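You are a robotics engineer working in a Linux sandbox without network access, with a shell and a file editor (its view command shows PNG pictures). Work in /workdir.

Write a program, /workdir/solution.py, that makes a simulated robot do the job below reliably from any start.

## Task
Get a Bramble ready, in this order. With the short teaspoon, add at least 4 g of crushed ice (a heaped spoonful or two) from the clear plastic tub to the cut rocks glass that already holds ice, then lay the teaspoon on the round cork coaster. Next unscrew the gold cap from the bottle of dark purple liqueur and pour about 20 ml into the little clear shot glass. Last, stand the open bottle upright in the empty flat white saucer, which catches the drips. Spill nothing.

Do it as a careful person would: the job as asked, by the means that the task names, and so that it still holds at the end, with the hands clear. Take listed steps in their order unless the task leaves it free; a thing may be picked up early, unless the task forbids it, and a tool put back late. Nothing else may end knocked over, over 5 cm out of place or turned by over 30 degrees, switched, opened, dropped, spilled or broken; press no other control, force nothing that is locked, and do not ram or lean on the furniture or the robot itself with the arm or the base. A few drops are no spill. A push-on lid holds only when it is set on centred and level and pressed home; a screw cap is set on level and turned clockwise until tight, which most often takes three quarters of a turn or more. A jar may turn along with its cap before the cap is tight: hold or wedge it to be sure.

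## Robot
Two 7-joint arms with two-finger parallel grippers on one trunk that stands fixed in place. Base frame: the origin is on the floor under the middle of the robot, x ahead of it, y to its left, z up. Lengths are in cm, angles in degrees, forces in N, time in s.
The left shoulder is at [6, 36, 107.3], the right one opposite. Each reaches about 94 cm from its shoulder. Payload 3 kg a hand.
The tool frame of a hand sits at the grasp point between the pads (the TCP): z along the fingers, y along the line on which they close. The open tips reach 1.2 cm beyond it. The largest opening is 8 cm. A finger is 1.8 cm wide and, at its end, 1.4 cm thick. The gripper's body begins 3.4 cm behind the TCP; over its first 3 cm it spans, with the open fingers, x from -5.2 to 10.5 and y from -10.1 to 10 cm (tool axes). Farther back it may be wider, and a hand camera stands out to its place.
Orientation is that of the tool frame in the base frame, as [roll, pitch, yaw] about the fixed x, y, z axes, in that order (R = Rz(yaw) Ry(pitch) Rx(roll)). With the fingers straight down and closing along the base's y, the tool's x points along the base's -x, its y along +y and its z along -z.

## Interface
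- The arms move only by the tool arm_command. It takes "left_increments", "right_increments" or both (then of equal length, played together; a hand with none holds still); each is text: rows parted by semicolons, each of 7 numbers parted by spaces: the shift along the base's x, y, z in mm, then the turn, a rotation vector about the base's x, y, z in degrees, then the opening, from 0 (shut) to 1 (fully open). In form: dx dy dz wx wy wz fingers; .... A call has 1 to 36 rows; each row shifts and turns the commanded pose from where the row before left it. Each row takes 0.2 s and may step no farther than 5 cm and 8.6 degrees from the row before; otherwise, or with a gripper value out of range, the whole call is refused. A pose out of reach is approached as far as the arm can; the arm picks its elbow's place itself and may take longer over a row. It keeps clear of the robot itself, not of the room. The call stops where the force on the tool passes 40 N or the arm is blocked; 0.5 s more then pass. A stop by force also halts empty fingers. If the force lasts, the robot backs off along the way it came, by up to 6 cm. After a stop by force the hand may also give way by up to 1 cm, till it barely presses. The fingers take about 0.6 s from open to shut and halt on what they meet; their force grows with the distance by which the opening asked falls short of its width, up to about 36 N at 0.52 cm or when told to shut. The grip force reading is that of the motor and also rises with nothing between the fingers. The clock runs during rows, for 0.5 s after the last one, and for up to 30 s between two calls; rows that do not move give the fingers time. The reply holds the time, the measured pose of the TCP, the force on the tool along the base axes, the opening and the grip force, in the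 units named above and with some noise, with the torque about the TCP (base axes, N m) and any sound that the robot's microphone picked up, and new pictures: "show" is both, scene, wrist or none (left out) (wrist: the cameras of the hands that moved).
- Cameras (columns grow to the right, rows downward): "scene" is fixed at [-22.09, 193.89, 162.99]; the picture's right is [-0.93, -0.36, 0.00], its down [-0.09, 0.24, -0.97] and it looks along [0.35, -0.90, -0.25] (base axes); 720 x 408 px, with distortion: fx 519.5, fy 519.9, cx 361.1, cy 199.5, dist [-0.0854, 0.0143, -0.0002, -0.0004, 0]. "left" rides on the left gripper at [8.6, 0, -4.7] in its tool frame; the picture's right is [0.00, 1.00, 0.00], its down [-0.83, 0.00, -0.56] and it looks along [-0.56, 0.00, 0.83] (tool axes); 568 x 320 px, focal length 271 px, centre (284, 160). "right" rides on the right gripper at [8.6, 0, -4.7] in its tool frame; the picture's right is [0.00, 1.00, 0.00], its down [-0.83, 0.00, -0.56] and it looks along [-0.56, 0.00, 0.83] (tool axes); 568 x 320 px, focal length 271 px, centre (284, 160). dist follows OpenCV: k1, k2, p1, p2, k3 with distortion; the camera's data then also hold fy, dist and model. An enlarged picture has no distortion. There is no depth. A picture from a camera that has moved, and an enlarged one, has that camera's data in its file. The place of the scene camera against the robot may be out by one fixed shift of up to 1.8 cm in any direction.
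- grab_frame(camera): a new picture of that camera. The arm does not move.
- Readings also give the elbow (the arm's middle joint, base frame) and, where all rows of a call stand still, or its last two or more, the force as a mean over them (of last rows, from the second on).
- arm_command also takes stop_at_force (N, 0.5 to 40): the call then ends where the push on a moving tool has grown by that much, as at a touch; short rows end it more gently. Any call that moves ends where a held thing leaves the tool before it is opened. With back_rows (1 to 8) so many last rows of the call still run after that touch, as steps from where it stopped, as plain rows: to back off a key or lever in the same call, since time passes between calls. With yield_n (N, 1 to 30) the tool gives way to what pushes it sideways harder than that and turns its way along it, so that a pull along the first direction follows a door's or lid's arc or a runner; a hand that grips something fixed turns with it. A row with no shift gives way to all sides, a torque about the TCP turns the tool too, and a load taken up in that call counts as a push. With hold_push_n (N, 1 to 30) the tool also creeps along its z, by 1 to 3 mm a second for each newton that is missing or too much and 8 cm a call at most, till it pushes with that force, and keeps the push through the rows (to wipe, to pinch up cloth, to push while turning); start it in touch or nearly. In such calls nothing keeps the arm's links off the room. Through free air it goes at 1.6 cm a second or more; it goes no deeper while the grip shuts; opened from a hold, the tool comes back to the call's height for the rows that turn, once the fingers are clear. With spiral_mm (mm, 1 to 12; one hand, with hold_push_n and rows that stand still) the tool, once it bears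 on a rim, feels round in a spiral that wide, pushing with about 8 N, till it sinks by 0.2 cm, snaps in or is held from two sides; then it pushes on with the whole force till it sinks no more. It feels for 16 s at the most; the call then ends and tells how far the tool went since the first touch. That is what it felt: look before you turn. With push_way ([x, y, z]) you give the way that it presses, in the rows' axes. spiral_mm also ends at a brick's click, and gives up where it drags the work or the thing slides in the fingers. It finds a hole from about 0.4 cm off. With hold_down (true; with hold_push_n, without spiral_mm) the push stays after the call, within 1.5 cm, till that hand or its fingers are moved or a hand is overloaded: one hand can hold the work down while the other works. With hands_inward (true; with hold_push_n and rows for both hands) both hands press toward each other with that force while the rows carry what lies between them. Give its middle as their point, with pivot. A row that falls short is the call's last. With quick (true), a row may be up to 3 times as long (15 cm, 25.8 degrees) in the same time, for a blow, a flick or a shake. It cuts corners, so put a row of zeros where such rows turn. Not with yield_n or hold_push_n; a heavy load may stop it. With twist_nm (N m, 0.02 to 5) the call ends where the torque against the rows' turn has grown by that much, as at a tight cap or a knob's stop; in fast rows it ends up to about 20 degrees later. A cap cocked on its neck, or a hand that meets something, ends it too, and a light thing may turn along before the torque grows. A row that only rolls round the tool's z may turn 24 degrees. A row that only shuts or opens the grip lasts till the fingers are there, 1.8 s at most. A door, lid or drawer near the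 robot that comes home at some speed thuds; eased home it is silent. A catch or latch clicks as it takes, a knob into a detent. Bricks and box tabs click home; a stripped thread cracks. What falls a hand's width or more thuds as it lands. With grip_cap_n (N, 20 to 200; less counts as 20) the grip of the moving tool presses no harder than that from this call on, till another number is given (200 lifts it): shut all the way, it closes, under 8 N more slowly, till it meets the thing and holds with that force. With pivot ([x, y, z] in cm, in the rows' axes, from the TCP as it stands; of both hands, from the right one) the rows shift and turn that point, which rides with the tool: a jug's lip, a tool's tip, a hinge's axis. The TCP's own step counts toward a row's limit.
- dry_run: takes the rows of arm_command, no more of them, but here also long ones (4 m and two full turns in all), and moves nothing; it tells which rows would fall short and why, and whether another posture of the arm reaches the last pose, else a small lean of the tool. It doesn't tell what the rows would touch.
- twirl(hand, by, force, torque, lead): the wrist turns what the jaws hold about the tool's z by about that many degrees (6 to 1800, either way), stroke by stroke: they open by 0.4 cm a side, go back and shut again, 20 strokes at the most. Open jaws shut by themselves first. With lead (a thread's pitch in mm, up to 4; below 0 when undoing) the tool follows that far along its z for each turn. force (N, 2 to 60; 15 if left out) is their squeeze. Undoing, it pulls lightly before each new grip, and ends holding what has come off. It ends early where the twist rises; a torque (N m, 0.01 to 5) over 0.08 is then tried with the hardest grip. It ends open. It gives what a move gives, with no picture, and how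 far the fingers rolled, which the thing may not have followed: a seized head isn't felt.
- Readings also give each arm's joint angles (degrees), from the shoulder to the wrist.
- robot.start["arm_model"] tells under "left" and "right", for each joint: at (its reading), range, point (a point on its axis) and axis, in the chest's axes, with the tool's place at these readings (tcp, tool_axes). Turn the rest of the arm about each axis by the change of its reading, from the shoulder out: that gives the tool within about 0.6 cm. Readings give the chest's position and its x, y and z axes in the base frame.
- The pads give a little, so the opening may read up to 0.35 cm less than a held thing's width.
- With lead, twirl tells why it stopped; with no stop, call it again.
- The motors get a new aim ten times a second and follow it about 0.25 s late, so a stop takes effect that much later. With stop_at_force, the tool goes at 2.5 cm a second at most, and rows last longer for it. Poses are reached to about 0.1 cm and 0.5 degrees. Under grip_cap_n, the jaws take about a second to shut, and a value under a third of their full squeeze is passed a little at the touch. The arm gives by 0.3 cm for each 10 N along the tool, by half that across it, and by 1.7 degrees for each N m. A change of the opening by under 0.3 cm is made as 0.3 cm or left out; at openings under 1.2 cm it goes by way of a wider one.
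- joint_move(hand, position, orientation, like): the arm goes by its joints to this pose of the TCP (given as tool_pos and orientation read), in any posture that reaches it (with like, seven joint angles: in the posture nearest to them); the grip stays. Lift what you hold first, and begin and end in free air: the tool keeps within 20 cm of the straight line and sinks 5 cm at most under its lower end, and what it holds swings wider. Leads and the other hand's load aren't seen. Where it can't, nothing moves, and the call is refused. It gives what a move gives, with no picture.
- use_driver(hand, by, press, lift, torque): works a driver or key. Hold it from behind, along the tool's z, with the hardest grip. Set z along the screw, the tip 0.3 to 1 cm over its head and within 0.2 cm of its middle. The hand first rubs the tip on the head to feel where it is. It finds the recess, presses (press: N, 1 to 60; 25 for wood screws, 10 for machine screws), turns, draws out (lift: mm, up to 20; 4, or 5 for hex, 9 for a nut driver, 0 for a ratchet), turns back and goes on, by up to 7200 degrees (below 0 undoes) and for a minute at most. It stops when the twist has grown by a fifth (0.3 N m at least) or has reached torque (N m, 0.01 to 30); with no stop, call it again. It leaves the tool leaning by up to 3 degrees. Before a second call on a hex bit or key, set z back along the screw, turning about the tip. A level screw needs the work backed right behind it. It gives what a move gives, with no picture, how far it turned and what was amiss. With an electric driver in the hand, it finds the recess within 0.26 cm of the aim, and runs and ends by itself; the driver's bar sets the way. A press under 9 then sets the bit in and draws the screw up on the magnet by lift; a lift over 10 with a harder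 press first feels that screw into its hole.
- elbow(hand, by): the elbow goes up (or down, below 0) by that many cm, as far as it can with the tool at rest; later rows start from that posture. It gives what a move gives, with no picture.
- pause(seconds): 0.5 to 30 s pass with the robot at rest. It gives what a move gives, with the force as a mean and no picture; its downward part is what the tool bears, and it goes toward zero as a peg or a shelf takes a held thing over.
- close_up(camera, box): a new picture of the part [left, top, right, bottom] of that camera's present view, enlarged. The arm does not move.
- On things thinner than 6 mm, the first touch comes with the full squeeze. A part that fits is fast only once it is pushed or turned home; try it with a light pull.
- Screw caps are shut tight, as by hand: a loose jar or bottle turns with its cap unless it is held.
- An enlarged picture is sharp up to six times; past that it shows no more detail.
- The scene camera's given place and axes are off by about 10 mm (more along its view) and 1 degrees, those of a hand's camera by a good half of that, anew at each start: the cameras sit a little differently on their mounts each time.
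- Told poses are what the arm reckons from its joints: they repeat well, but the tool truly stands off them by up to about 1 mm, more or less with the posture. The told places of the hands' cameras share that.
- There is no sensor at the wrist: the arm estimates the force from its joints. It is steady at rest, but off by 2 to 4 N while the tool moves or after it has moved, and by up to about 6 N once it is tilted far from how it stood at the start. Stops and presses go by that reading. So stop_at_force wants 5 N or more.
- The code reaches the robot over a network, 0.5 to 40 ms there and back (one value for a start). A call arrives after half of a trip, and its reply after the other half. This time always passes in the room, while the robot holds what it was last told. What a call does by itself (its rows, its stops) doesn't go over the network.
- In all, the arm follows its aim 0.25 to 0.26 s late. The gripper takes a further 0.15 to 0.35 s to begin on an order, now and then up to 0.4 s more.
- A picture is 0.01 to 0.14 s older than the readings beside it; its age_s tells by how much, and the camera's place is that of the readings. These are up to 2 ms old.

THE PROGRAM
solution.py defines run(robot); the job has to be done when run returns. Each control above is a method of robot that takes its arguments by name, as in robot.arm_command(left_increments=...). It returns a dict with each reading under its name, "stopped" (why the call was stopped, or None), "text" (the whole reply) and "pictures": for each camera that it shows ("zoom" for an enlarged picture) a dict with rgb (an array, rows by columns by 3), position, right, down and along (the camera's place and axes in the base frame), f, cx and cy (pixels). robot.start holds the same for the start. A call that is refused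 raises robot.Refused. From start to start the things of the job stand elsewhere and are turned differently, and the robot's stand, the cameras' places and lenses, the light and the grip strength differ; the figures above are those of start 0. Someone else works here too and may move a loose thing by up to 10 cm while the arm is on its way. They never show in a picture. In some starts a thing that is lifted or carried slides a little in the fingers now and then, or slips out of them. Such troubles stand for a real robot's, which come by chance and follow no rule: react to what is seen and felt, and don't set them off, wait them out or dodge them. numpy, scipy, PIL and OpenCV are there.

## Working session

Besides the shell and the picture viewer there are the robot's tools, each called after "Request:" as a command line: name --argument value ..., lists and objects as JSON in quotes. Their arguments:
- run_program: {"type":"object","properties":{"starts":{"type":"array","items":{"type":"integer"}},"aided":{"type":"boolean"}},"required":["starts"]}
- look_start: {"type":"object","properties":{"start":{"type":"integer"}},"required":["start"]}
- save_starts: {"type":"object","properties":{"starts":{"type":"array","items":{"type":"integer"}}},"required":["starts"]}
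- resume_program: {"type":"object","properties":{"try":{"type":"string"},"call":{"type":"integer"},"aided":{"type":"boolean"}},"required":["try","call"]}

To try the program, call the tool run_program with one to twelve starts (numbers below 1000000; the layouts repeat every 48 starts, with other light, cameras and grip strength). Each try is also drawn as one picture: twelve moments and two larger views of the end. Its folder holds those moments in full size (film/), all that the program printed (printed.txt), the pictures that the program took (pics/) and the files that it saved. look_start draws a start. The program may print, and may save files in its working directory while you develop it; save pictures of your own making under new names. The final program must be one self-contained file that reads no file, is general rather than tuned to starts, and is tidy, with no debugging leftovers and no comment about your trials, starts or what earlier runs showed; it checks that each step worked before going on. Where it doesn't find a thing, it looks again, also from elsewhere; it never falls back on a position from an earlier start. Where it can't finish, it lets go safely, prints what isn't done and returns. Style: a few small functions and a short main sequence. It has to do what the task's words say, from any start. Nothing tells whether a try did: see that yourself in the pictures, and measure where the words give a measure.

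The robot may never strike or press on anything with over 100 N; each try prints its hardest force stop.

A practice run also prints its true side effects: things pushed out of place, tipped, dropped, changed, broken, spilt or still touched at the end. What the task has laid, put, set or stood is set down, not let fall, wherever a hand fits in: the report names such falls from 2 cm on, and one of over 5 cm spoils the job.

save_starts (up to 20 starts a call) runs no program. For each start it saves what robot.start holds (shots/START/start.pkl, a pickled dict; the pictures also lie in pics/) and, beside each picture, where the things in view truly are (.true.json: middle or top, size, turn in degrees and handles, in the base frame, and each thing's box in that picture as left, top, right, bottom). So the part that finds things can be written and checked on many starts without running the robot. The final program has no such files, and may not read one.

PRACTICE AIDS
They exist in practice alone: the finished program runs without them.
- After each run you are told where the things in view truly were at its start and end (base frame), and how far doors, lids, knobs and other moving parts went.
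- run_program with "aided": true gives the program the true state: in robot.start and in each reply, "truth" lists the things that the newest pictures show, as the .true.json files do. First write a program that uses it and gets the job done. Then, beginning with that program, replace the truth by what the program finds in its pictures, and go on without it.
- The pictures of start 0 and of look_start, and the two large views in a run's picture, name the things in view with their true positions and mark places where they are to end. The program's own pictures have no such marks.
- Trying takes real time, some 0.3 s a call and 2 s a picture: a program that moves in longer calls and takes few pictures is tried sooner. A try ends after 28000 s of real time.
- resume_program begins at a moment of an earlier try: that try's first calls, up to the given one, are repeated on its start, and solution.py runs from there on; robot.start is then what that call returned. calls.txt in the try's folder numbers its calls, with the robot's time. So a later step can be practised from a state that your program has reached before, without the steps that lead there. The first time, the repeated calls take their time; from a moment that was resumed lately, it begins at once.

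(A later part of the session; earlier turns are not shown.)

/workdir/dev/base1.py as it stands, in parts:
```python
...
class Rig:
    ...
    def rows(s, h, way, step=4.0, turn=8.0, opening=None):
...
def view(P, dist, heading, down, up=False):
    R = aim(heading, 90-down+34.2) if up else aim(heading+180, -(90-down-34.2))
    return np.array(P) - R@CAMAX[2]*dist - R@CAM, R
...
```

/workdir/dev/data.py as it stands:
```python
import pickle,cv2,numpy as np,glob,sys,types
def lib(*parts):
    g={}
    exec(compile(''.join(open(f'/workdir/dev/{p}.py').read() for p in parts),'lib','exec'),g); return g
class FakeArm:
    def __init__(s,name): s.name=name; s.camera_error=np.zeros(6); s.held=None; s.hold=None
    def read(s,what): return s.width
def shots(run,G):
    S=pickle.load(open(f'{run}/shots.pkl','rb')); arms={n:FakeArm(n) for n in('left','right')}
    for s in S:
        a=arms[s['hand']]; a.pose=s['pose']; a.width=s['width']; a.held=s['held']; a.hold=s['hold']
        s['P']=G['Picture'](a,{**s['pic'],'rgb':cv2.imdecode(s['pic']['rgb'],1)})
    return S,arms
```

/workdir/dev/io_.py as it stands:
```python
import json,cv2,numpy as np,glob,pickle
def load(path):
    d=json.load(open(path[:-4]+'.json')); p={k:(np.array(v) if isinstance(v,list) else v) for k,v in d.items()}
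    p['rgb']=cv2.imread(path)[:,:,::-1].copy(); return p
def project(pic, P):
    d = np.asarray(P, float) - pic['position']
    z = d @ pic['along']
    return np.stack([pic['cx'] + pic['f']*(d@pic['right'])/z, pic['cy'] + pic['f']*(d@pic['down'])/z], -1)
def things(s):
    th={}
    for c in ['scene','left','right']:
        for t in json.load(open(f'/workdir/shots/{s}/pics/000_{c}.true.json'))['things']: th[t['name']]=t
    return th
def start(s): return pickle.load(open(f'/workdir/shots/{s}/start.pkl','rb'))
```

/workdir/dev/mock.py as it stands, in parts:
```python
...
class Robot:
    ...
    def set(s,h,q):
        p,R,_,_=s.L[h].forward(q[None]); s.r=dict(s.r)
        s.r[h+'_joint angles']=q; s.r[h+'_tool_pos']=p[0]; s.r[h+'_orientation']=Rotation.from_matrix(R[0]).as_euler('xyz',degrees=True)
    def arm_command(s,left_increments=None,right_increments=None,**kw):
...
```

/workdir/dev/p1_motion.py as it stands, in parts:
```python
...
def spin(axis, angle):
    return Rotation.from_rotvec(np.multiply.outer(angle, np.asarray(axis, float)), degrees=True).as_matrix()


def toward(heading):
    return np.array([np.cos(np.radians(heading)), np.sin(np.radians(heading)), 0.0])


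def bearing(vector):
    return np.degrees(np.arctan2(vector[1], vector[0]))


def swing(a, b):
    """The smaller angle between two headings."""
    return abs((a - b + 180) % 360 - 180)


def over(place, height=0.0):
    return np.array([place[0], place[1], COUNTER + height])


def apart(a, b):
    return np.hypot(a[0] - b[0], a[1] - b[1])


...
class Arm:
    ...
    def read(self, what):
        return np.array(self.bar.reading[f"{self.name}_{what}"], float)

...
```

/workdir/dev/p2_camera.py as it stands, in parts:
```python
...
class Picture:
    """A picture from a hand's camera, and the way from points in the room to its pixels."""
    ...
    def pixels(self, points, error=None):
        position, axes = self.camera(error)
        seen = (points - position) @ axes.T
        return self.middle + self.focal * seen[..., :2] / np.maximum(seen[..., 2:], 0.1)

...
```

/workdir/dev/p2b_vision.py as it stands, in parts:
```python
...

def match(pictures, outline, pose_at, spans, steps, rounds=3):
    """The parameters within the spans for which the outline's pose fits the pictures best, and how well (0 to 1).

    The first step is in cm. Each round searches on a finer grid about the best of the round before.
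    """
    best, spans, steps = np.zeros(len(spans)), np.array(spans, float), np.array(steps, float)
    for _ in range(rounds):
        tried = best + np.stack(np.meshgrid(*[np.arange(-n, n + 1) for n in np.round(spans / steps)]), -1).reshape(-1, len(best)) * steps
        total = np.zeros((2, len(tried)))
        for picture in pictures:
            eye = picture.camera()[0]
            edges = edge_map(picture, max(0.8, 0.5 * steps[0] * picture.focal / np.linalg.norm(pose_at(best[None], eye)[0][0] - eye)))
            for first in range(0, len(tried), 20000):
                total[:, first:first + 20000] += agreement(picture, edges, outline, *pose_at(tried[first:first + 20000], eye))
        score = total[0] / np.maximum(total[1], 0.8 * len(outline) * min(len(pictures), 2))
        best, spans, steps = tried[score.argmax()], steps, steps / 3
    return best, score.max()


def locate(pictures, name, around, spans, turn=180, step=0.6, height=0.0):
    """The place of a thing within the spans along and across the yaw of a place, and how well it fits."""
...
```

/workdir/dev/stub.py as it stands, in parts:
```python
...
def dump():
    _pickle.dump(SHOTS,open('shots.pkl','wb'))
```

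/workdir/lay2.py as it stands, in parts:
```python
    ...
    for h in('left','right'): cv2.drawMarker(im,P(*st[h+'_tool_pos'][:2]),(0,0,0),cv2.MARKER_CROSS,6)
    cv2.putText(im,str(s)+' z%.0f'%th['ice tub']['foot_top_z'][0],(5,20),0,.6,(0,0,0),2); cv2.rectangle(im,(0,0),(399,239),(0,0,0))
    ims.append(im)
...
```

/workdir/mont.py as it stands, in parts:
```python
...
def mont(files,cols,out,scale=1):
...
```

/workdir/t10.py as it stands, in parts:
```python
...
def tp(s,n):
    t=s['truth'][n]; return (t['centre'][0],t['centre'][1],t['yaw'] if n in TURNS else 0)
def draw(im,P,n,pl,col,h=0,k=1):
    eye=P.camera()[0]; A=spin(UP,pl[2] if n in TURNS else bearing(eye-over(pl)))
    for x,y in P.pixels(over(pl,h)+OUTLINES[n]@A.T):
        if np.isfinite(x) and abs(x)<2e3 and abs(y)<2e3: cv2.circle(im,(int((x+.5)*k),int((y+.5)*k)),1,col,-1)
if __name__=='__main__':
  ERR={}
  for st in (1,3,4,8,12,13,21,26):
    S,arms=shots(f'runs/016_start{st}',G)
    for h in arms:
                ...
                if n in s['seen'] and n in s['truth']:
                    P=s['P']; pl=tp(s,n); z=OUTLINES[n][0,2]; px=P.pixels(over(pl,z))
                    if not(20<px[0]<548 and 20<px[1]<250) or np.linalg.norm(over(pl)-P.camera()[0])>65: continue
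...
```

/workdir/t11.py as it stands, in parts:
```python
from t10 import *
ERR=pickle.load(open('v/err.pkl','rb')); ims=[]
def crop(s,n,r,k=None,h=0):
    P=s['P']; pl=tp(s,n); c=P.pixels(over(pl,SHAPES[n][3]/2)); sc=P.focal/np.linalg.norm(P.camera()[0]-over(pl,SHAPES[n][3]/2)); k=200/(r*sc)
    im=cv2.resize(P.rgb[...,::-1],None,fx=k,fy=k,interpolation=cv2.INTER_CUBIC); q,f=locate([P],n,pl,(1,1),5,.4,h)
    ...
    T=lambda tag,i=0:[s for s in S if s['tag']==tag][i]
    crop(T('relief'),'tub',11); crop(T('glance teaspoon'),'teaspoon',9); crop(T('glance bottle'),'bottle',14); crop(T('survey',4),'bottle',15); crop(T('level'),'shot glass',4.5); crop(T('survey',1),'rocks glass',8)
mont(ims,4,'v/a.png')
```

View /workdir/v/a.png

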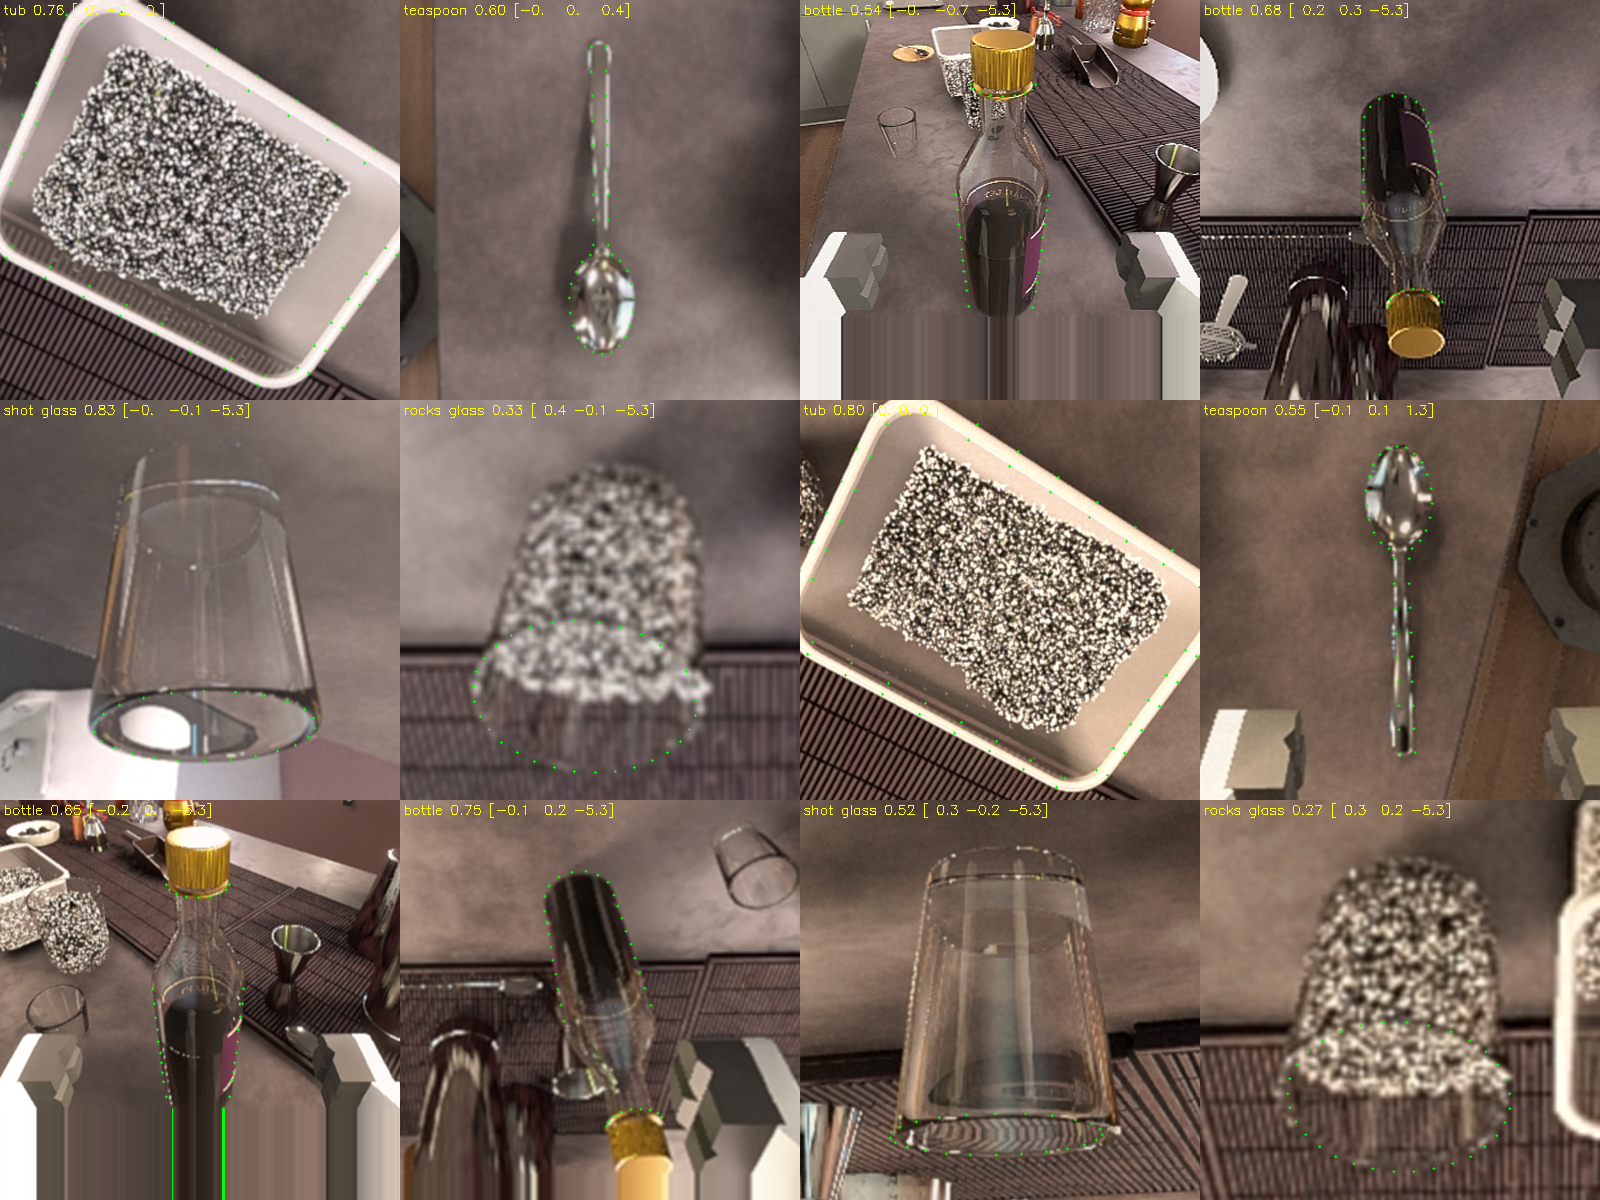

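```bash
cd /workdir && cat > t12.py <<'E'
from t10 import *
from io_ import start,things
# tub from the start pictures, all 32 layouts
for st in range(32):
    r=start(st); P=[]
    for h in('left','right'):
        a=FakeArm(h); a.pose=(np.array(r[h+'_tool_pos']),Rotation.from_euler('xyz',r[h+'_orientation'],degrees=True).as_matrix()); P.append(Picture(a,r['pictures'][h]))
    t=time.time(); q,sc=locate(P,'tub',(62,0,0),(30,66),step=1.2); T=things(st)['ice tub']
    print(st,np.round(np.subtract(q,(*T['centre'][:2],T['yaw'])),1),'%.2f'%sc,'%.1fs'%(time.time()-t),end=' | ' if st%3<2 else '\n')
print()
for st in (1,3,4,8,12,13,21,26):
    S,arms=shots(f'runs/016_start{st}',G); V=[s for s in S if s['tag']=='survey']; P=[s['P'] for s in V]; e=V[0]['edge']; out=[]; t=time.time()
    for n in OUTLINES:
        c=over(e)+25*toward(e[2]-90)+17*toward(e[2])
        q,sc=locate(P,n,(*c[:2],e[2]),(17,60),step=.9); d=np.subtract(q,tp(V[-1],n))
        out.append('%s %.1f%s %.2f'%(n[:4],np.hypot(*d[:2]),'/%.0f'%swing(d[2],0) if n in TURNS else '',sc))
    print(st,*out,'%.1fs'%(time.time()-t),sep=' | ')
E
time python3 t12.py
```

```text
0 [  -0.3   -0.5 -179.3] 0.74 2.2s | 1 [-0.3 -0.5 -0.7] 0.80 2.1s | 2 [   0.1    0.  -179.3] 0.65 2.1s
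3 [  -0.6    0.7 -179.3] 0.38 2.1s | 4 [ 0.4 -0.2 -2. ] 0.41 2.9s | 5 [  -0.6    0.1 -180.7] 0.64 2.8s
6 [   0.5    0.1 -180.7] 0.43 2.8s | 7 [  -0.4    0.  -180.7] 0.45 2.7s | 8 [ 0.7 -0.3  3. ] 0.48 2.5s
9 [   0.1    0.2 -179.3] 0.53 2.5s | 10 [ 0.2 -0.2 -0.7] 0.41 2.5s | 11 [  -1.3   -1.2 -179.3] 0.60 2.5s
12 [  0.6  -0.2 179. ] 0.41 3.2s | 13 [  -0.3    0.4 -180.7] 0.75 3.4s | 14 [   0.3   -0.1 -179.3] 0.29 3.5s
15 [-0.8 -0.5 -0.7] 0.43 3.1s | 16 [   0.1   -0.1 -180.7] 0.81 3.1s | 17 [   0.3    0.4 -182. ] 0.63 3.2s
18 [   0.2    0.  -176.7] 0.40 3.5s | 19 [   1.     0.1 -180.7] 0.64 3.2s | 20 [-0.3 -0.6  0.7] 0.67 3.5s
21 [-0.2  0.4  3. ] 0.50 4.2s | 22 [   0.1    0.2 -179.3] 0.52 4.8s | 23 [  -0.6   -0.5 -180.7] 0.78 4.6s
24 [   0.    -0.5 -179.3] 0.73 4.8s | 25 [  -0.6    0.6 -180.7] 0.40 4.7s | 26 [   0.3    0.1 -182. ] 0.58 4.4s
27 [  19.1  -10.9 -183.3] 0.33 4.1s | 28 [   0.5   -0.9 -182. ] 0.72 3.5s | 29 [   0.2   -0.8 -180.7] 0.47 4.5s
30 [   0.3    0.7 -180.7] 0.36 3.5s | 31 [   0.8   -0.9 -180.7] 0.39 2.8s | 
1 | tub 0.6/180 0.73 | rock 40.8 0.47 | teas 56.1/121 0.65 | coas 0.8 0.84 | bott 0.4 0.72 | shot 0.4 0.78 | sauc 0.6 0.56 | 26.9s
3 | tub 1.1/180 0.60 | rock 38.5 0.47 | teas 81.0/100 0.64 | coas 1.0 0.68 | bott 0.6 0.54 | shot 0.6 0.48 | sauc 0.1 0.61 | 24.1s
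4 | tub 0.4/180 0.62 | rock 44.8 0.40 | teas 58.8/7 0.61 | coas 0.6 0.60 | bott 0.7 0.41 | shot 0.5 0.47 | sauc 0.9 0.57 | 23.0s
8 | tub 0.3/1 0.62 | rock 39.8 0.39 | teas 65.2/32 0.71 | coas 0.5 0.64 | bott 0.4 0.50 | shot 61.9 0.49 | sauc 0.5 0.43 | 21.2s
12 | tub 0.3/179 0.62 | rock 37.2 0.49 | teas 88.0/64 0.61 | coas 0.8 0.62 | bott 0.7 0.58 | shot 0.5 0.69 | sauc 0.3 0.65 | 22.0s
13 | tub 0.2/177 0.65 | rock 39.0 0.38 | teas 29.4/177 0.62 | coas 0.4 0.74 | bott 0.4 0.49 | shot 0.5 0.67 | sauc 0.2 0.62 | 22.8s
21 | tub 0.6/180 0.65 | rock 39.3 0.50 | teas 63.9/13 0.70 | coas 0.4 0.74 | bott 0.8 0.52 | shot 0.8 0.49 | sauc 0.5 0.63 | 24.1s
26 | tub 0.3/180 0.66 | rock 39.4 0.45 | teas 61.8/138 0.67 | coas 0.6 0.68 | bott 0.7 0.57 | shot 64.1 0.36 | sauc 0.6 0.74 | 22.8s
real	4m55.193s
user	4m35.899s
sys	0m25.417s
```

```bash
cd /workdir && cat > dev/p2b_vision.py <<'E'


# ---------------------------------------------------------------- outlines

def ring(radius, height, count=24, half_angle=180):
    return [radius * toward(angle) + height * UP for angle in np.linspace(-half_angle, half_angle, count + 1)]


def sides(start, end, count):
    """A straight line and its mirror image on the other side of the x axis."""
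    return [np.linspace(start, end, count + 1) * (1, side, 1) for side in (-1, 1)]


def outline(edges, blank=(), inside=(), outside=()):
    """A thing's looks as strokes: lines that lie on edges, on none, on its own kind of surface, and beside that.

    The rows are each stroke's x, y and z, its direction, and its weights for edge and for surface.
    """
    return np.float32([(*(a + b) / 2, *(b - a) / 4, *weights)
                       for lines, weights in ((edges, (1, 0)), (blank, (-1, 0)), (inside, (0, 1)), (outside, (0, -1)))
                       for line in map(np.array, lines) for a, b in zip(line, line[1:])]).T


def tub_rim(length, width):
    return sides((-7, width, 8.6), (7, width, 8.6), 7) + [np.linspace((x, -4.4, 8.6), (x, 4.4, 8.6), 6) for x in (-length, length)]


SPOON_EDGES = [[(4.65 + 2.35 * x, 1.45 * y, 1.1) for x, y, _ in ring(1, 0, 18, 155)], *sides((-6.8, 0.33, 0.2), (2, 0.3, 1.3), 7)]

# The x axis of a round thing points to the camera.
OUTLINES = {
    "counter": outline([np.linspace((x, -75, z), (x, 30, z), 30) for x, z in ((0, 0), (31.3, 0.5))]),
    "tub": outline(tub_rim(8.9, 6.3) + tub_rim(8.2, 5.6), inside=sides((-5, 2, 3), (5, 2, 3), 6), outside=[ring(15, 3, 12)]),
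    "rocks glass": outline([ring(4.0, 9.6, 28)], inside=[ring(2.2, 2.5, 6), ring(2.6, 5.5, 8)], outside=[ring(6.5, 5, 14)]),
    "teaspoon": outline(SPOON_EDGES, blank=[*sides((-12, 0.2, 0), (-8.5, 0.2, 0), 3), *sides((8.5, 0.2, 1), (12, 0.2, 1), 3)]),
    "coaster": outline([ring(5.0, 0.6, 28)], inside=[ring(3.8, 0.6, 10)], outside=[ring(6.5, 0.6, 10)]),
    "bottle": outline([*sides((0, 3, 1), (0, 3, 12.5), 8), ring(1.6, 20.2, 8, 80), ring(2.9, 0.3, 6, 70)], inside=[ring(1.5, 20.3, 8, 70)]),
    "cap": outline([ring(1.5, 2, 16), *sides((0, 1.55, 0.2), (0, 1.55, 1.8), 3)], inside=[ring(1.4, 1, 8, 70)]),
    "shot glass": outline([ring(2.35, 6.0), *sides((0, 1.95, 1.3), (0, 2.45, 5.8), 3)]),
    "saucer": outline([ring(6.7, 1.7, 28)], inside=[ring(5.5, 1.5, 10)], outside=[ring(8.2, 1.5, 10)]),
}
TURNS = {"counter": 20, "tub": 180, "teaspoon": 360}


def tensor(image, blur):
    """The structure tensor: its two parts that tell an edge's direction, and its strength."""
    dy, dx = np.gradient(cv2.GaussianBlur(np.log(image + np.float32(25)), (0, 0), max(0.6, blur / 2)), axis=(0, 1))
    return cv2.GaussianBlur(np.dstack([(dx * dx - dy * dy).sum(2), 2 * (dx * dy).sum(2), (dx * dx + dy * dy).sum(2)]), (0, 0), blur)


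def sparkle(rgb):
    """How much each pixel's surroundings glitter like crushed ice, from 0 to 1."""
    a, b, strength = cv2.split(cv2.GaussianBlur(tensor(rgb, 1.0), (0, 0), 2.5))
    return np.clip((strength - 1.3 * np.hypot(a, b)) / (strength + 0.012) * 1.6, 0, 1)


def yellowness(rgb):
    red, green, blue = cv2.split(np.log(cv2.GaussianBlur(rgb, (0, 0), 1) + np.float32(25)))
    yellow = np.minimum(red, green + 0.2) - blue
    return np.clip((yellow - np.median(yellow)) / 0.25, 0, 1)


def whiteness(rgb):
    darkest = cv2.GaussianBlur(rgb, (0, 0), 1).min(2).astype(np.float32)
    return np.clip(darkest / 100 - 1.1, 0, 1)


SURFACES = {"tub": sparkle, "rocks glass": sparkle, "coaster": yellowness, "bottle": yellowness, "cap": yellowness, "saucer": whiteness}


def features(picture, name, blur):
    """Per pixel: the doubled angle of the edge there, about 1 long where it is clear, and the thing's surface."""
    edges = tensor(picture.rgb, blur)
    return np.dstack([edges[..., :2] / (edges[..., 2:] + np.float32(0.003 / blur)), SURFACES.get(name, whiteness)(picture.rgb)])


def agreement(picture, layers, strokes, positions, axes):
    """For each pose of the strokes: the sum of how well they fit the picture, and the weight of those in view."""
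    eye, camera = picture.camera()
    lens = np.array([[picture.focal, 0, picture.middle[0]], [0, picture.focal, picture.middle[1]], [0, 0, 1]]) @ camera
    turned = np.float32(lens @ axes).reshape(-1, 3)
    x, y, depth = (turned @ strokes[:3] + np.float32((positions - eye) @ lens.T).reshape(-1, 1)).reshape(len(axes), 3, -1).swapaxes(0, 1)
    dx, dy, dz = (turned @ strokes[3:6]).reshape(len(axes), 3, -1).swapaxes(0, 1)
    x, y = x / np.maximum(depth, 0.1), y / np.maximum(depth, 0.1)
    dx, dy = dx - x * dz, dy - y * dz
    a, b, surface = cv2.split(cv2.remap(layers, x, y, cv2.INTER_LINEAR))
    shown = (x > 0) & (y > 0) & (x < layers.shape[1]) & (y < layers.shape[0])
    return ((a * (dy * dy - dx * dx) - 2 * b * dx * dy) / (dx * dx + dy * dy + 1e-9) @ strokes[6] + surface @ strokes[7],
            shown @ np.maximum(strokes[6:], 0).sum(0))


def match(pictures, name, pose_at, spans, steps, allowed=None):
    """The parameters within the spans at which a thing's outline fits the pictures best, and how well (0 to 1).

    The first step is in cm. Each round searches a finer grid about the best of the round before.
    """
    best, spans, steps, strokes = np.zeros(len(spans)), np.array(spans, float), np.array(steps, float), OUTLINES[name]
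    for _ in range(3):
        tried = best + np.stack(np.meshgrid(*[np.arange(-n, n + 1) for n in np.round(spans / steps)]), -1).reshape(-1, len(best)) * steps
        total = np.zeros((2, len(tried)))
        for picture in pictures:
            eye = picture.camera()[0]
            positions, axes = pose_at(tried, eye)
            blur = 0.5 * steps[0] * picture.focal / np.linalg.norm(positions - eye, axis=1).mean()
            layers = features(picture, name, max(0.8, blur))
            for first in range(0, len(tried), 2000):
                total[:, first:first + 2000] += agreement(picture, layers, strokes, positions[first:first + 2000], axes[first:first + 2000])
        score = total[0] / np.maximum(total[1], 0.8 * np.maximum(strokes[6:], 0).sum() * min(len(pictures), 3))
        best, spans, steps = tried[score.argmax()], steps * (spans > 0), steps / 3
    return best, score.max()


def locate(pictures, name, around, spans, turn=180, step=0.6, height=0.0):
    """The place of a thing within the spans along and across the yaw of a place, and how well it fits."""
    def pose_at(params, eye):
        positions = over(around, height) + params[:, :2] @ spin(UP, around[2]).T[:2]
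        return positions, spin(UP, around[2] + params[:, 2] if name in TURNS else bearing((eye - positions).T))

    lever = np.abs(OUTLINES[name][:2, OUTLINES[name][6] > 0]).max()
    best, score = match(pictures, name, pose_at, (*spans, min(turn, TURNS.get(name, 0) / 2)), (step, step, 75 * step / lever))
    return (*pose_at(best[None], over(around))[0][0, :2], around[2] + best[2]), score
E
python3 - <<'E'
p=open('/workdir/t10.py').read()
p=p.replace("P.pixels(over(pl,h)+OUTLINES[n]@A.T)","P.pixels(over(pl,h)+OUTLINES[n][:3].T@A.T)").replace("OUTLINES[n][0,2]","OUTLINES[n][2,0]")
open('/workdir/t10.py','w').write(p)
p=open('/workdir/t12.py').read()
p=p.replace("    for n in OUTLINES:","    for n in [n for n in SHAPES if n!='cap']:")
p=p.replace("print()\n","print()\nERR=pickle.load(open('v/err.pkl','rb'))\n")
p=p.replace("    print(st,*out","    q,sc=locate(P,'counter',e,(7,0),step=.8); out.append('edge %s %.2f'%(np.subtract(q,e).round(1),sc))\n    print(st,*out")
open('/workdir/t12.py','w').write(p)
E
export OMP_NUM_THREADS=1 OPENBLAS_NUM_THREADS=1; time python3 t12.py
```

```text
0 [  -0.4   -0.6 -178.8] 0.69 1.3s | 1 [  -0.3   -0.5 -181. ] 0.79 1.4s | 2 [  -0.1    0.  -181. ] 0.66 1.3s
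3 [  -0.6    0.7 -177.6] 0.46 1.4s | 4 [   0.5   -0.1 -181. ] 0.50 1.4s | 5 [  -0.6    0.  -181. ] 0.78 1.3s
6 [   0.3    0.  -181. ] 0.61 1.3s | 7 [-0.4 -0.1 -0.1] 0.59 1.3s | 8 [ 0.9 -0.3 -0.1] 0.52 1.3s
9 [   0.3    0.1 -179.9] 0.68 1.3s | 10 [   0.1   -0.1 -179.9] 0.52 1.2s | 11 [  -1.3   -1.1 -177.6] 0.72 1.3s
12 [ 0.6 -0.2 -0. ] 0.47 0.9s | 13 [-0.4  0.4 -0.1] 0.75 0.7s | 14 [   0.3   -0.1 -179.9] 0.36 0.7s
15 [  -0.9   -0.5 -179.9] 0.53 0.7s | 16 [   0.1   -0.1 -179.9] 0.79 0.8s | 17 [ 0.3  0.4 -0.1] 0.72 0.7s
18 [-2.1  0.   3.3] 0.50 0.7s | 19 [ 0.7  0.1 -0.1] 0.72 0.7s | 20 [-0.7 -0.6  1. ] 0.79 0.8s
21 [ -0.2   0.3 182. ] 0.61 0.7s | 22 [   0.1    0.2 -179.9] 0.56 0.7s | 23 [  -0.7   -0.5 -179.9] 0.76 0.7s
24 [ 0.  -0.6  1. ] 0.69 0.7s | 25 [  -0.6    0.6 -179.9] 0.50 0.8s | 26 [   0.1    0.1 -182.1] 0.69 0.7s
27 [-0.8 -0.8  2.1] 0.49 0.7s | 28 [ 0.3 -1.  -0.1] 0.68 0.7s | 29 [   0.5   -0.8 -183.3] 0.64 0.7s
30 [ 0.5  0.9 -0.1] 0.55 0.8s | 31 [   0.7   -0.9 -182.1] 0.50 0.7s | 
1 | tub 0.7/0 0.68 | rock 0.4 0.50 | teas 79.1/43 0.65 | coas 0.8 0.71 | bott 0.3 0.73 | shot 0.5 0.78 | sauc 0.6 0.57 | edge [0.7 0.  0.1] 0.58 | 7.8s
3 | tub 1.0/1 0.55 | rock 38.6 0.26 | teas 80.8/93 0.66 | coas 1.0 0.60 | bott 0.6 0.61 | shot 0.6 0.46 | sauc 0.2 0.61 | edge [0.5 0.  0.2] 0.51 | 7.5s
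4 | tub 0.3/179 0.61 | rock 0.5 0.41 | teas 78.4/77 0.58 | coas 0.5 0.64 | bott 0.9 0.47 | shot 0.4 0.45 | sauc 0.8 0.61 | edge [ 0.5  0.  -0.3] 0.52 | 8.1s
8 | tub 0.1/180 0.62 | rock 14.3 0.30 | teas 77.8/49 0.59 | coas 0.5 0.61 | bott 0.4 0.47 | shot 0.4 0.46 | sauc 0.5 0.39 | edge [ 0.1 -0.1  0.9] 0.63 | 8.3s
12 | tub 0.3/3 0.55 | rock 37.3 0.28 | teas 87.8/126 0.61 | coas 0.8 0.64 | bott 0.8 0.59 | shot 0.5 0.68 | sauc 0.2 0.62 | edge [ 3.8 -0.1  0.6] 0.50 | 8.1s
13 | tub 0.2/180 0.62 | rock 0.2 0.46 | teas 80.5/90 0.64 | coas 0.4 0.61 | bott 0.4 0.45 | shot 0.4 0.66 | sauc 0.2 0.63 | edge [0.5 0.  0.5] 0.63 | 7.9s
21 | tub 0.6/2 0.60 | rock 38.6 0.28 | teas 79.1/88 0.70 | coas 0.5 0.67 | bott 0.8 0.60 | shot 0.8 0.49 | sauc 0.6 0.66 | edge [ 1.6 -0.   1.5] 0.44 | 10.7s
26 | tub 0.2/180 0.58 | rock 39.3 0.25 | teas 79.6/69 0.63 | coas 0.5 0.59 | bott 0.7 0.59 | shot 0.8 0.44 | sauc 0.6 0.74 | edge [0.4 0.  0.5] 0.57 | 9.4s
real	1m40.668s
user	1m49.837s
sys	0m3.394s
```

```bash
cd /workdir && cat > t13.py <<'E'
from t10 import *
ims=[]
for st,k in ((3,1),(12,1),(26,3),(21,4)):
    S,arms=shots(f'runs/016_start{st}',G); V=[s for s in S if s['tag']=='survey']; P=V[k]['P']; e=V[0]['edge']
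    c=over(e)+25*toward(e[2]-90)+17*toward(e[2]); im=P.rgb[...,::-1].copy()
    q,sc=locate([s['P'] for s in V],'teaspoon',(*c[:2],e[2]),(17,60),step=.9); draw(im,P,'teaspoon',q,(0,255,0))
    ims+=[im,np.dstack([sparkle(P.rgb)*255]*3).astype(np.uint8),np.dstack([whiteness(P.rgb)*255,0*im[...,0],yellowness(P.rgb)*255]).astype(np.uint8)]
    print(q,sc,locate([s['P'] for s in V],'teaspoon',tp(V[0],'teaspoon'),(1,1),10,step=.9))
mont(ims,3,'v/a.png')
E
python3 t13.py
```

```text
(np.float64(54.7), np.float64(-61.300000000000004), np.float64(178.12630971272787)) 0.6608538960301599 ((np.float64(51.50528141338427), np.float64(19.094809969521897), np.float64(-89.0)), np.float64(0.3764120049363985))
(np.float64(65.70551674610495), np.float64(-55.65081870469192), np.float64(-3.159106784396702)) 0.6061491370201111 ((np.float64(59.789932130679674), np.float64(32.033988557211465), np.float64(131.6364271375868)), np.float64(0.364664155913859))
(np.float64(59.8), np.float64(-59.70000000000001), np.float64(191.0809504191081)) 0.6294940736558702 ((np.float64(57.26960961923129), np.float64(20.00598385284664), np.float64(128.4773203531901)), np.float64(0.3652129811900003))
(np.float64(56.15269916542306), np.float64(-61.64424896519475), np.float64(13.03419409857856)) 0.700390080610911 ((np.float64(48.34130115556739), np.float64(17.705437400283696), np.float64(-76.07955339219835)), np.float64(0.42239895164966584))
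```

View /workdir/v/a.png

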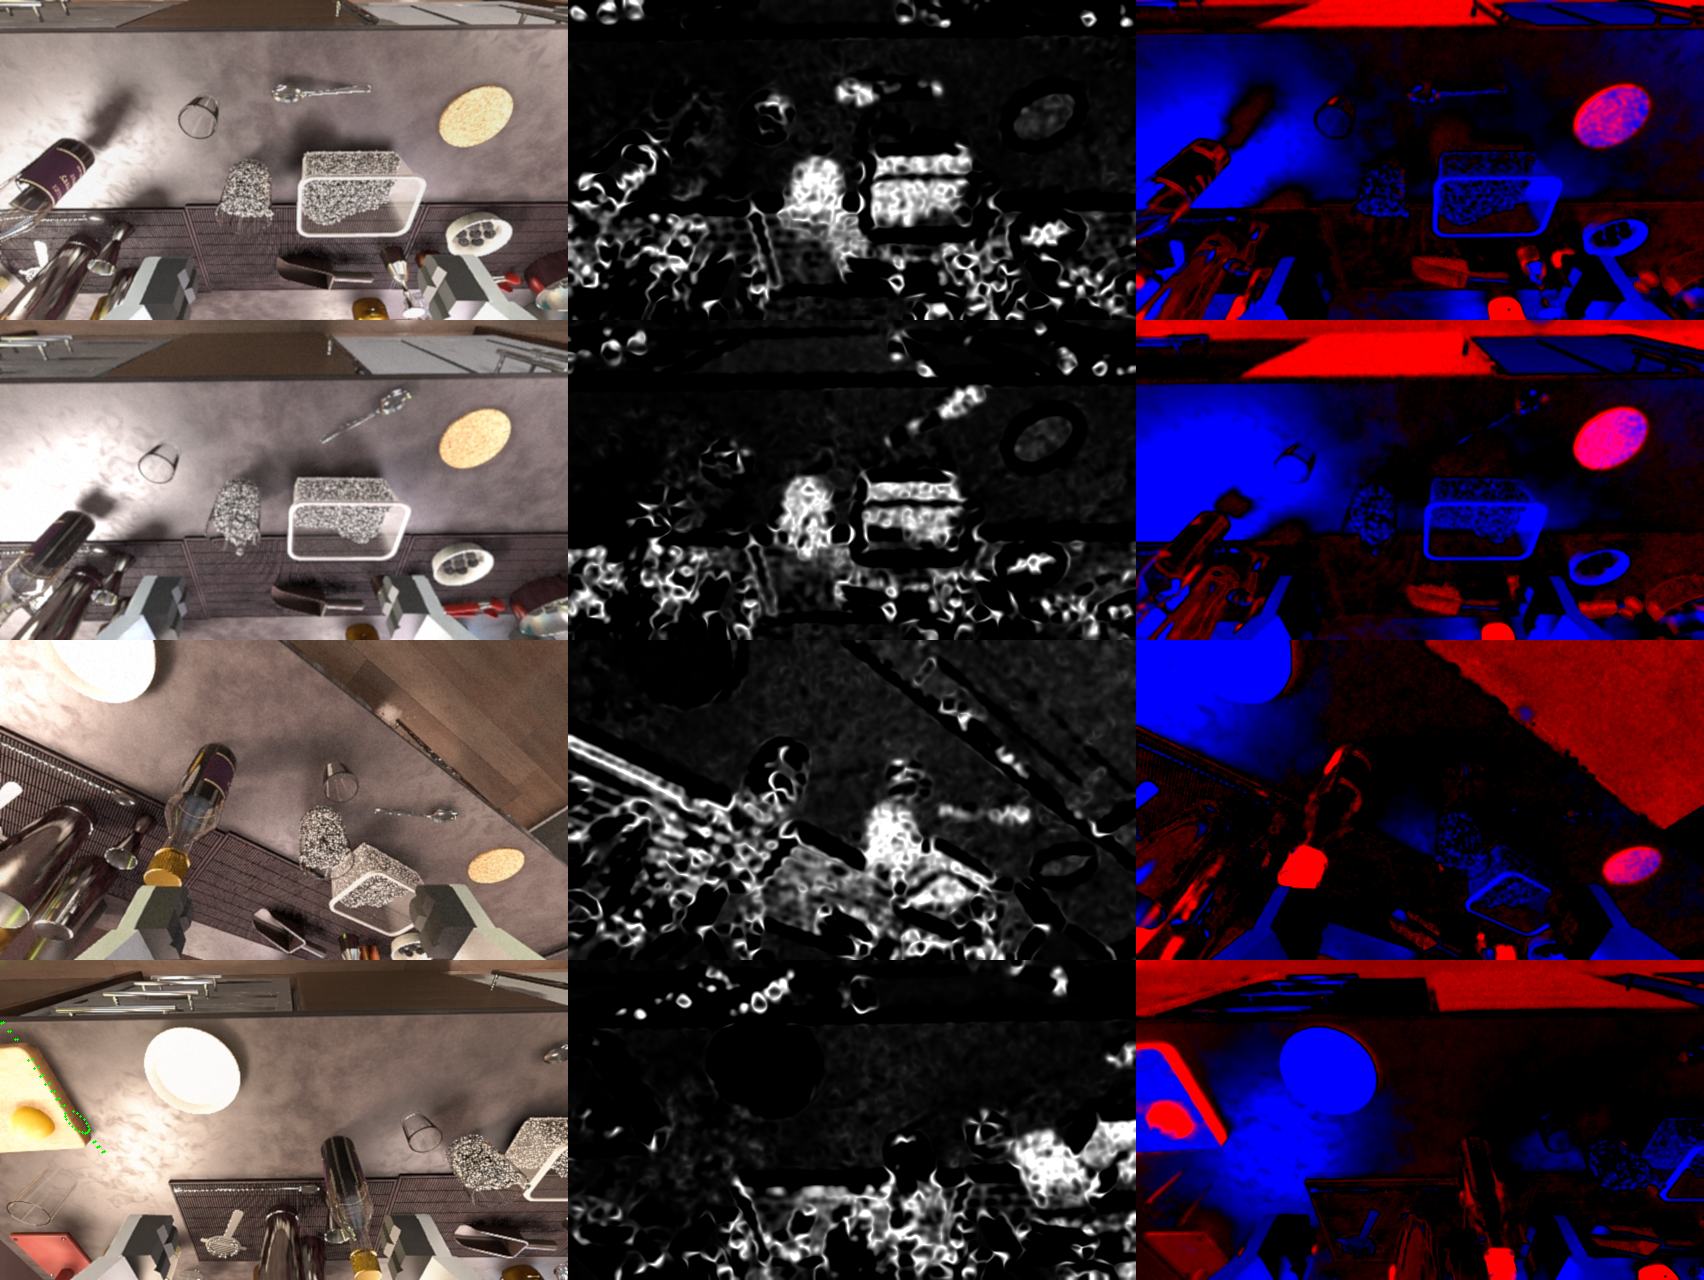

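```bash
cd /workdir && python3 - <<'E'
p=open('dev/p2b_vision.py').read()
p=p.replace('''    "rocks glass": outline([ring(4.0, 9.6, 28)], inside=[ring(2.2, 2.5, 6), ring(2.6, 5.5, 8)], outside=[ring(6.5, 5, 14)]),''',
'''    "rocks glass": outline([ring(4.0, 9.6, 28)], inside=[ring(2.2, 2, 10), ring(2.5, 5, 12)], outside=[ring(5.5, 0, 8, 100)]),''')
p=p.replace('''    "teaspoon": outline(SPOON_EDGES, blank=[*sides((-12, 0.2, 0), (-8.5, 0.2, 0), 3), *sides((8.5, 0.2, 1), (12, 0.2, 1), 3)]),''',
'''    "teaspoon": outline(SPOON_EDGES, blank=[*sides((-12, 0.2, 0), (-8.5, 0.2, 0), 3), *sides((8.5, 0.2, 1), (12, 0.2, 1), 3)],
                        inside=sides((3, 0.5, 1), (6.4, 0.5, 1), 5), outside=sides((-7, 2, 0), (8, 3.5, 0), 6)),''')
p=p.replace('''SURFACES = {"tub": sparkle, "rocks glass": sparkle, "coaster"''','''SURFACES = {"coaster"''').replace("SURFACES.get(name, whiteness)","SURFACES.get(name, sparkle)")
p+='''

def calibrate(bar, pictures, landmarks):
    """Work out how the cameras sit on their mounts, so that all pictures agree on the landmarks' places."""
    sightings = []
    for (index, (name, place, height)), picture in product(enumerate(landmarks), pictures):
        found, score = locate([picture], name, place, (2, 2), turn=0, step=0.5, height=height)
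        level = height + OUTLINES[name][2, 0]
        if score > 0.5:
            sightings.append((picture, index, level, picture.pixels(over(found, level))))

    def misses(values):
        errors, spots = dict(zip(bar.arms, values[:12].reshape(2, 6))), values[12:].reshape(-1, 2)
        return np.concatenate([picture.pixels(over(spots[index], level), errors[picture.arm]) - pixel
                               for picture, index, level, pixel in sightings] + [values[:12]])

    first = np.concatenate([np.zeros(12)] + [place[:2] for _, place, _ in landmarks])
    for arm, error in zip(bar.arms, least_squares(misses, first, loss="soft_l1", f_scale=0.6).x[:12].reshape(2, 6)):
        arm.camera_error = error
    calibrate.info = [(s[0].arm.name[0], landmarks[s[1]][0][:3]) for s in sightings]
'''
open('dev/p2b_vision.py','w').write(p)
E
cat > t14.py <<'E'
from t10 import *
from io_ import start
import types
def startpics(st,arms):
    r=start(st); P=[]
    for h,a in arms.items():
        a.pose=(np.array(r[h+'_tool_pos']),Rotation.from_euler('xyz',r[h+'_orientation'],degrees=True).as_matrix()); P.append(Picture(a,r['pictures'][h]))
    return P
if __name__=='__main__':
  ERR=pickle.load(open('v/err.pkl','rb')); CAL={}
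  for st in (1,3,4,8,12,13,21,26):
    S,arms=shots(f'runs/016_start{st}',G); V=[s for s in S if s['tag']=='survey']; P=[s['P'] for s in V]+startpics(st,arms); e=V[0]['edge']; out=[]; t=time.time()
    c=over(e)+25*toward(e[2]-90)+17*toward(e[2]); mid=(*c[:2],e[2])
    pl={n:locate(P,n,mid,(17,60),step=.9)[0] for n in('coaster','saucer','bottle','shot glass')}; pl['tub']=locate(P,'tub',tp(V[0],'tub'),(3,3),10,.9)[0]
    calibrate(types.SimpleNamespace(arms=list(arms.values())),P,[(n,q,0) if n!='bottle' else ('cap',q,20.6) for n,q in pl.items()])
    print(st,*[f"{h} n{sum(i[0]==h[0] for i in calibrate.info)} {a.camera_error} vs {ERR[st,h]}" for h,a in arms.items()])
    for h in arms: CAL[st,h]=arms[h].camera_error
    for n in [n for n in SHAPES if n!='cap']:
        q,sc=locate(P,n,mid,(17,60),step=.8) if n!='tub' else locate(P,n,pl[n],(2,2),10); d=np.subtract(q,tp(V[-1],n))
        out.append('%s %.2f%s %.2f'%(n[:4],np.hypot(*d[:2]),'/%.0f'%swing(d[2],0) if n in TURNS else '',sc))
    print('   ',*out,'%.1fs'%(time.time()-t),sep=' | ')
  pickle.dump(CAL,open('v/cal.pkl','wb'))
E
export OMP_NUM_THREADS=1 OPENBLAS_NUM_THREADS=1; time python3 t14.py
```

```text
1 left n12 [-0.04  0.15 -0.05 -0.18 -0.1  -0.98] vs [-0.03  0.05 -0.21 -0.35 -0.1  -0.57] right n12 [-0.71 -0.12 -0.45 -0.65  0.66 -0.26] vs [-0.14  0.31  0.29  0.06 -0.38  0.02]
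    | tub 0.24/1 0.73 | rock 0.27 0.60 | teas 79.25/42 0.48 | coas 0.21 0.75 | bott 0.32 0.72 | shot 0.27 0.78 | sauc 0.13 0.63 | 21.9s
3 left n12 [ 0.03 -0.67  0.21 -0.2  -0.82  0.36] vs [ 0.11 -0.78  0.29 -0.13 -1.05  0.31] right n11 [ 0.23  0.18 -0.43 -0.07 -0.06 -0.12] vs [-0.7   0.16 -0.94  0.21  1.54 -0.18]
    | tub 0.05/1 0.65 | rock 0.24 0.57 | teas 79.68/85 0.48 | coas 0.13 0.77 | bott 0.27 0.76 | shot 0.13 0.80 | sauc 0.28 0.76 | 19.5s
4 left n12 [ 0.78  0.26 -0.41  0.14 -0.   -0.08] vs [ 0.38  0.24 -0.6   0.29  0.63 -0.26] right n10 [-0.17  0.66  0.51 -0.12 -0.97  0.1 ] vs [ 0.15  0.9   0.61  0.32 -1.56  0.4 ]
    | tub 0.20/0 0.72 | rock 0.22 0.66 | teas 78.17/78 0.47 | coas 0.06 0.90 | bott 0.22 0.72 | shot 0.05 0.81 | sauc 0.17 0.88 | 22.4s
8 left n10 [-0.16  0.01 -0.25 -0.81  0.37 -0.41] vs [-0.56 -0.4   0.07 -1.24  1.01 -0.12] right n9 [-0.84 -0.8  -0.18 -0.11  0.51  0.44] vs [-0.31 -0.33  0.32  0.01 -0.    0.63]
    | tub 0.50/1 0.71 | rock 0.59 0.59 | teas 66.38/43 0.48 | coas 0.46 0.70 | bott 0.82 0.61 | shot 0.47 0.71 | sauc 0.55 0.53 | 19.3s
12 left n11 [ 1.24 -0.17 -0.88 -0.43 -0.26 -0.54] vs [ 1.18 -0.35 -1.02 -0.69  0.07 -0.56] right n11 [ 0.33  0.12  0.45  0.12 -0.34 -0.12] vs [ 0.58  0.64  0.74  0.6  -0.77  0.13]
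    | tub 0.24/0 0.66 | rock 0.20 0.58 | teas 87.51/127 0.46 | coas 0.18 0.84 | bott 0.22 0.71 | shot 0.21 0.78 | sauc 0.19 0.69 | 21.8s
13 left n12 [-0.15 -0.    0.12 -0.02 -0.25  0.16] vs [ 0.12 -0.33  0.6  -0.63 -1.08 -0.31] right n12 [-0.05 -0.56  0.56 -0.57  0.16  0.63] vs [-0.8  -0.84  0.42 -0.81  0.94  0.26]
    | tub 0.23/1 0.71 | rock 0.05 0.65 | teas 79.67/85 0.47 | coas 0.11 0.76 | bott 0.15 0.69 | shot 0.11 0.77 | sauc 0.18 0.75 | 22.2s
21 left n13 [ 0.16 -1.12 -0.48 -0.76  0.04  0.02] vs [-0.09 -0.6  -0.7  -0.23  0.32  0.59] right n11 [ 0.8   0.34 -0.18 -0.03 -0.02 -0.1 ] vs [ 0.43 -0.03 -0.56 -0.32  0.6  -0.23]
    | tub 0.30/0 0.70 | rock 0.37 0.56 | teas 79.30/101 0.50 | coas 0.29 0.76 | bott 0.31 0.72 | shot 0.17 0.77 | sauc 0.41 0.84 | 23.0s
26 left n15 [ 1.02 -0.24 -0.25  0.06 -0.32 -0.52] vs [ 0.52  0.06 -0.26  0.32  0.07 -0.44] right n12 [-0.23 -0.81 -0.15 -0.27  0.31  0.42] vs [-5.15 -0.78 -1.87 -0.01  7.89 -0.23]
    | tub 0.37/1 0.67 | rock 0.16 0.59 | teas 80.20/68 0.46 | coas 0.19 0.76 | bott 0.11 0.73 | shot 0.16 0.71 | sauc 0.10 0.75 | 22.6s
real	2m54.893s
user	3m5.580s
sys	0m6.531s
```

```bash
cd /workdir && cat > t15.py <<'E'
from t14 import *
CAL=pickle.load(open('v/cal.pkl','rb')); rows={}
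for st in (1,3,4,8,12,13,21,26):
    S,arms=shots(f'runs/016_start{st}',G)
    for h in arms: arms[h].camera_error=CAL[st,h]
    for s in S:
        if s['tag'].startswith('glance'):
            n=s['tag'][7:]; pl=tp(s,n); h=max(0,s['truth'][n]['foot_top_z'][0]-90); h=.6 if n=='teaspoon' and s['truth'][n]['centre'][2]>91 else .5 if n=='bottle' and h>.2 else 0
            t=time.time(); q,sc=locate([s['P']],n,pl,(12,12),180 if n=='teaspoon' else 30,.6,h); d=np.subtract(q,pl); t=time.time()-t
            rows.setdefault(n,[]).append('%d:%.1f%s(%.2f)'%(st,np.hypot(*d[:2]),'/%.0f'%swing(d[2],0) if n in TURNS else '',sc))
for n in rows: print(n,*rows[n])
E
export OMP_NUM_THREADS=1 OPENBLAS_NUM_THREADS=1; time python3 t15.py
```

```text
teaspoon 1:11.1/164(0.52) 1:9.9/104(0.39) 1:0.2/1(0.53) 1:0.5/5(0.51) 1:0.1/4(0.51) 1:0.2/2(0.46) 3:12.5/7(0.53) 3:14.1/8(0.48) 3:0.1/2(0.53) 3:0.1/3(0.48) 3:1.2/0(0.41) 4:11.4/9(0.56) 4:0.1/0(0.56) 4:0.1/1(0.57) 4:0.1/0(0.59) 8:0.8/0(0.51) 8:0.9/1(0.58) 8:5.3/130(0.36) 12:0.9/6(0.49) 12:11.7/155(0.44) 12:0.3/4(0.47) 12:0.3/4(0.46) 12:0.1/6(0.45) 13:0.1/0(0.58) 13:0.2/1(0.54) 21:14.8/60(0.36) 21:0.4/1(0.55) 21:5.2/6(0.40) 26:11.5/156(0.49) 26:16.7/29(0.51) 26:4.8/175(0.37) 26:0.3/0(0.56)
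tub 1:0.1/1(0.63) 1:0.3/0(0.47) 1:0.1/1(0.69) 1:0.3/1(0.55) 3:0.1/1(0.73) 3:0.2/0(0.60) 3:0.1/0(0.66) 3:0.2/1(0.58) 4:0.1/0(0.64) 4:0.1/1(0.50) 8:0.7/1(0.50) 8:1.2/1(0.49) 8:0.8/0(0.51) 8:1.6/1(0.38) 12:0.1/1(0.73) 12:0.5/2(0.60) 12:0.1/0(0.82) 12:0.2/0(0.80) 13:0.1/1(0.50) 13:0.1/1(0.47) 21:0.3/0(0.65) 21:0.3/1(0.42) 21:0.2/0(0.74) 21:0.3/1(0.49) 26:0.3/1(0.55) 26:0.3/1(0.53) 26:0.3/1(0.61) 26:0.4/1(0.55)
rocks glass 1:0.2(0.59) 1:0.1(0.69) 3:0.1(0.58) 3:0.2(0.65) 4:0.3(0.62) 8:0.8(0.50) 8:0.9(0.61) 12:0.2(0.67) 12:0.2(0.63) 13:0.2(0.54) 21:0.3(0.57) 21:0.3(0.63) 26:0.3(0.67) 26:0.5(0.76)
coaster 3:0.1(0.54) 3:0.1(0.53) 3:0.1(0.64) 8:0.8(0.39) 8:0.8(0.40) 8:0.7(0.55) 12:0.1(0.83) 12:0.1(0.73) 12:0.1(0.82) 21:0.3(0.64) 21:0.3(0.50) 21:0.2(0.71)
bottle 3:0.6(0.63) 3:1.7(0.62) 3:0.3(0.53) 3:1.3(0.37) 3:0.7(0.78) 8:0.8(0.65) 8:0.9(0.60) 8:10.4(0.32) 8:12.8(0.32) 12:0.3(0.73) 12:0.4(0.73) 12:1.4(0.49) 12:0.9(0.38) 21:0.8(0.69) 21:0.7(0.64) 21:0.6(0.39) 21:0.3(0.40)
shot glass 3:0.1(0.86) 8:0.8(0.56) 12:0.1(0.81) 21:0.2(0.85)
saucer 3:0.3(0.90) 3:0.3(0.66)
real	0m31.389s
user	0m34.184s
sys	0m1.038s
```

```bash
cd /workdir && cat > t16.py <<'E'
from t14 import *
CAL=pickle.load(open('v/cal.pkl','rb')); ims=[]; name=sys.argv[1]; lim=float(sys.argv[2])
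for st in (1,3,4,8,12,13,21,26):
    S,arms=shots(f'runs/016_start{st}',G)
    for h in arms: arms[h].camera_error=CAL[st,h]
    for s in S:
        if s['tag']=='glance '+name:
            n=name; pl=tp(s,n); h=.6 if n=='teaspoon' and s['truth'][n]['centre'][2]>91 else .5 if n=='bottle' and s['truth'][n]['centre'][2]>101.4 else 0
            q,sc=locate([s['P']],n,pl,(12,12),180 if n=='teaspoon' else 30,.6,h)
            if apart(q,pl)>lim:
                im=s['P'].rgb[...,::-1].copy(); draw(im,s['P'],n,q,(0,0,255),h); q2,s2=locate([s['P']],n,pl,(1,1),10,.6,h); draw(im,s['P'],n,q2,(0,255,0),h)
                cv2.putText(im,'%d false %.2f true %.2f'%(st,sc,s2),(3,16),0,.6,(0,255,255),2); ims.append(im)
mont(ims[:12],3,'v/a.png')
E
python3 t16.py teaspoon 3
```

```text
(no output)
```

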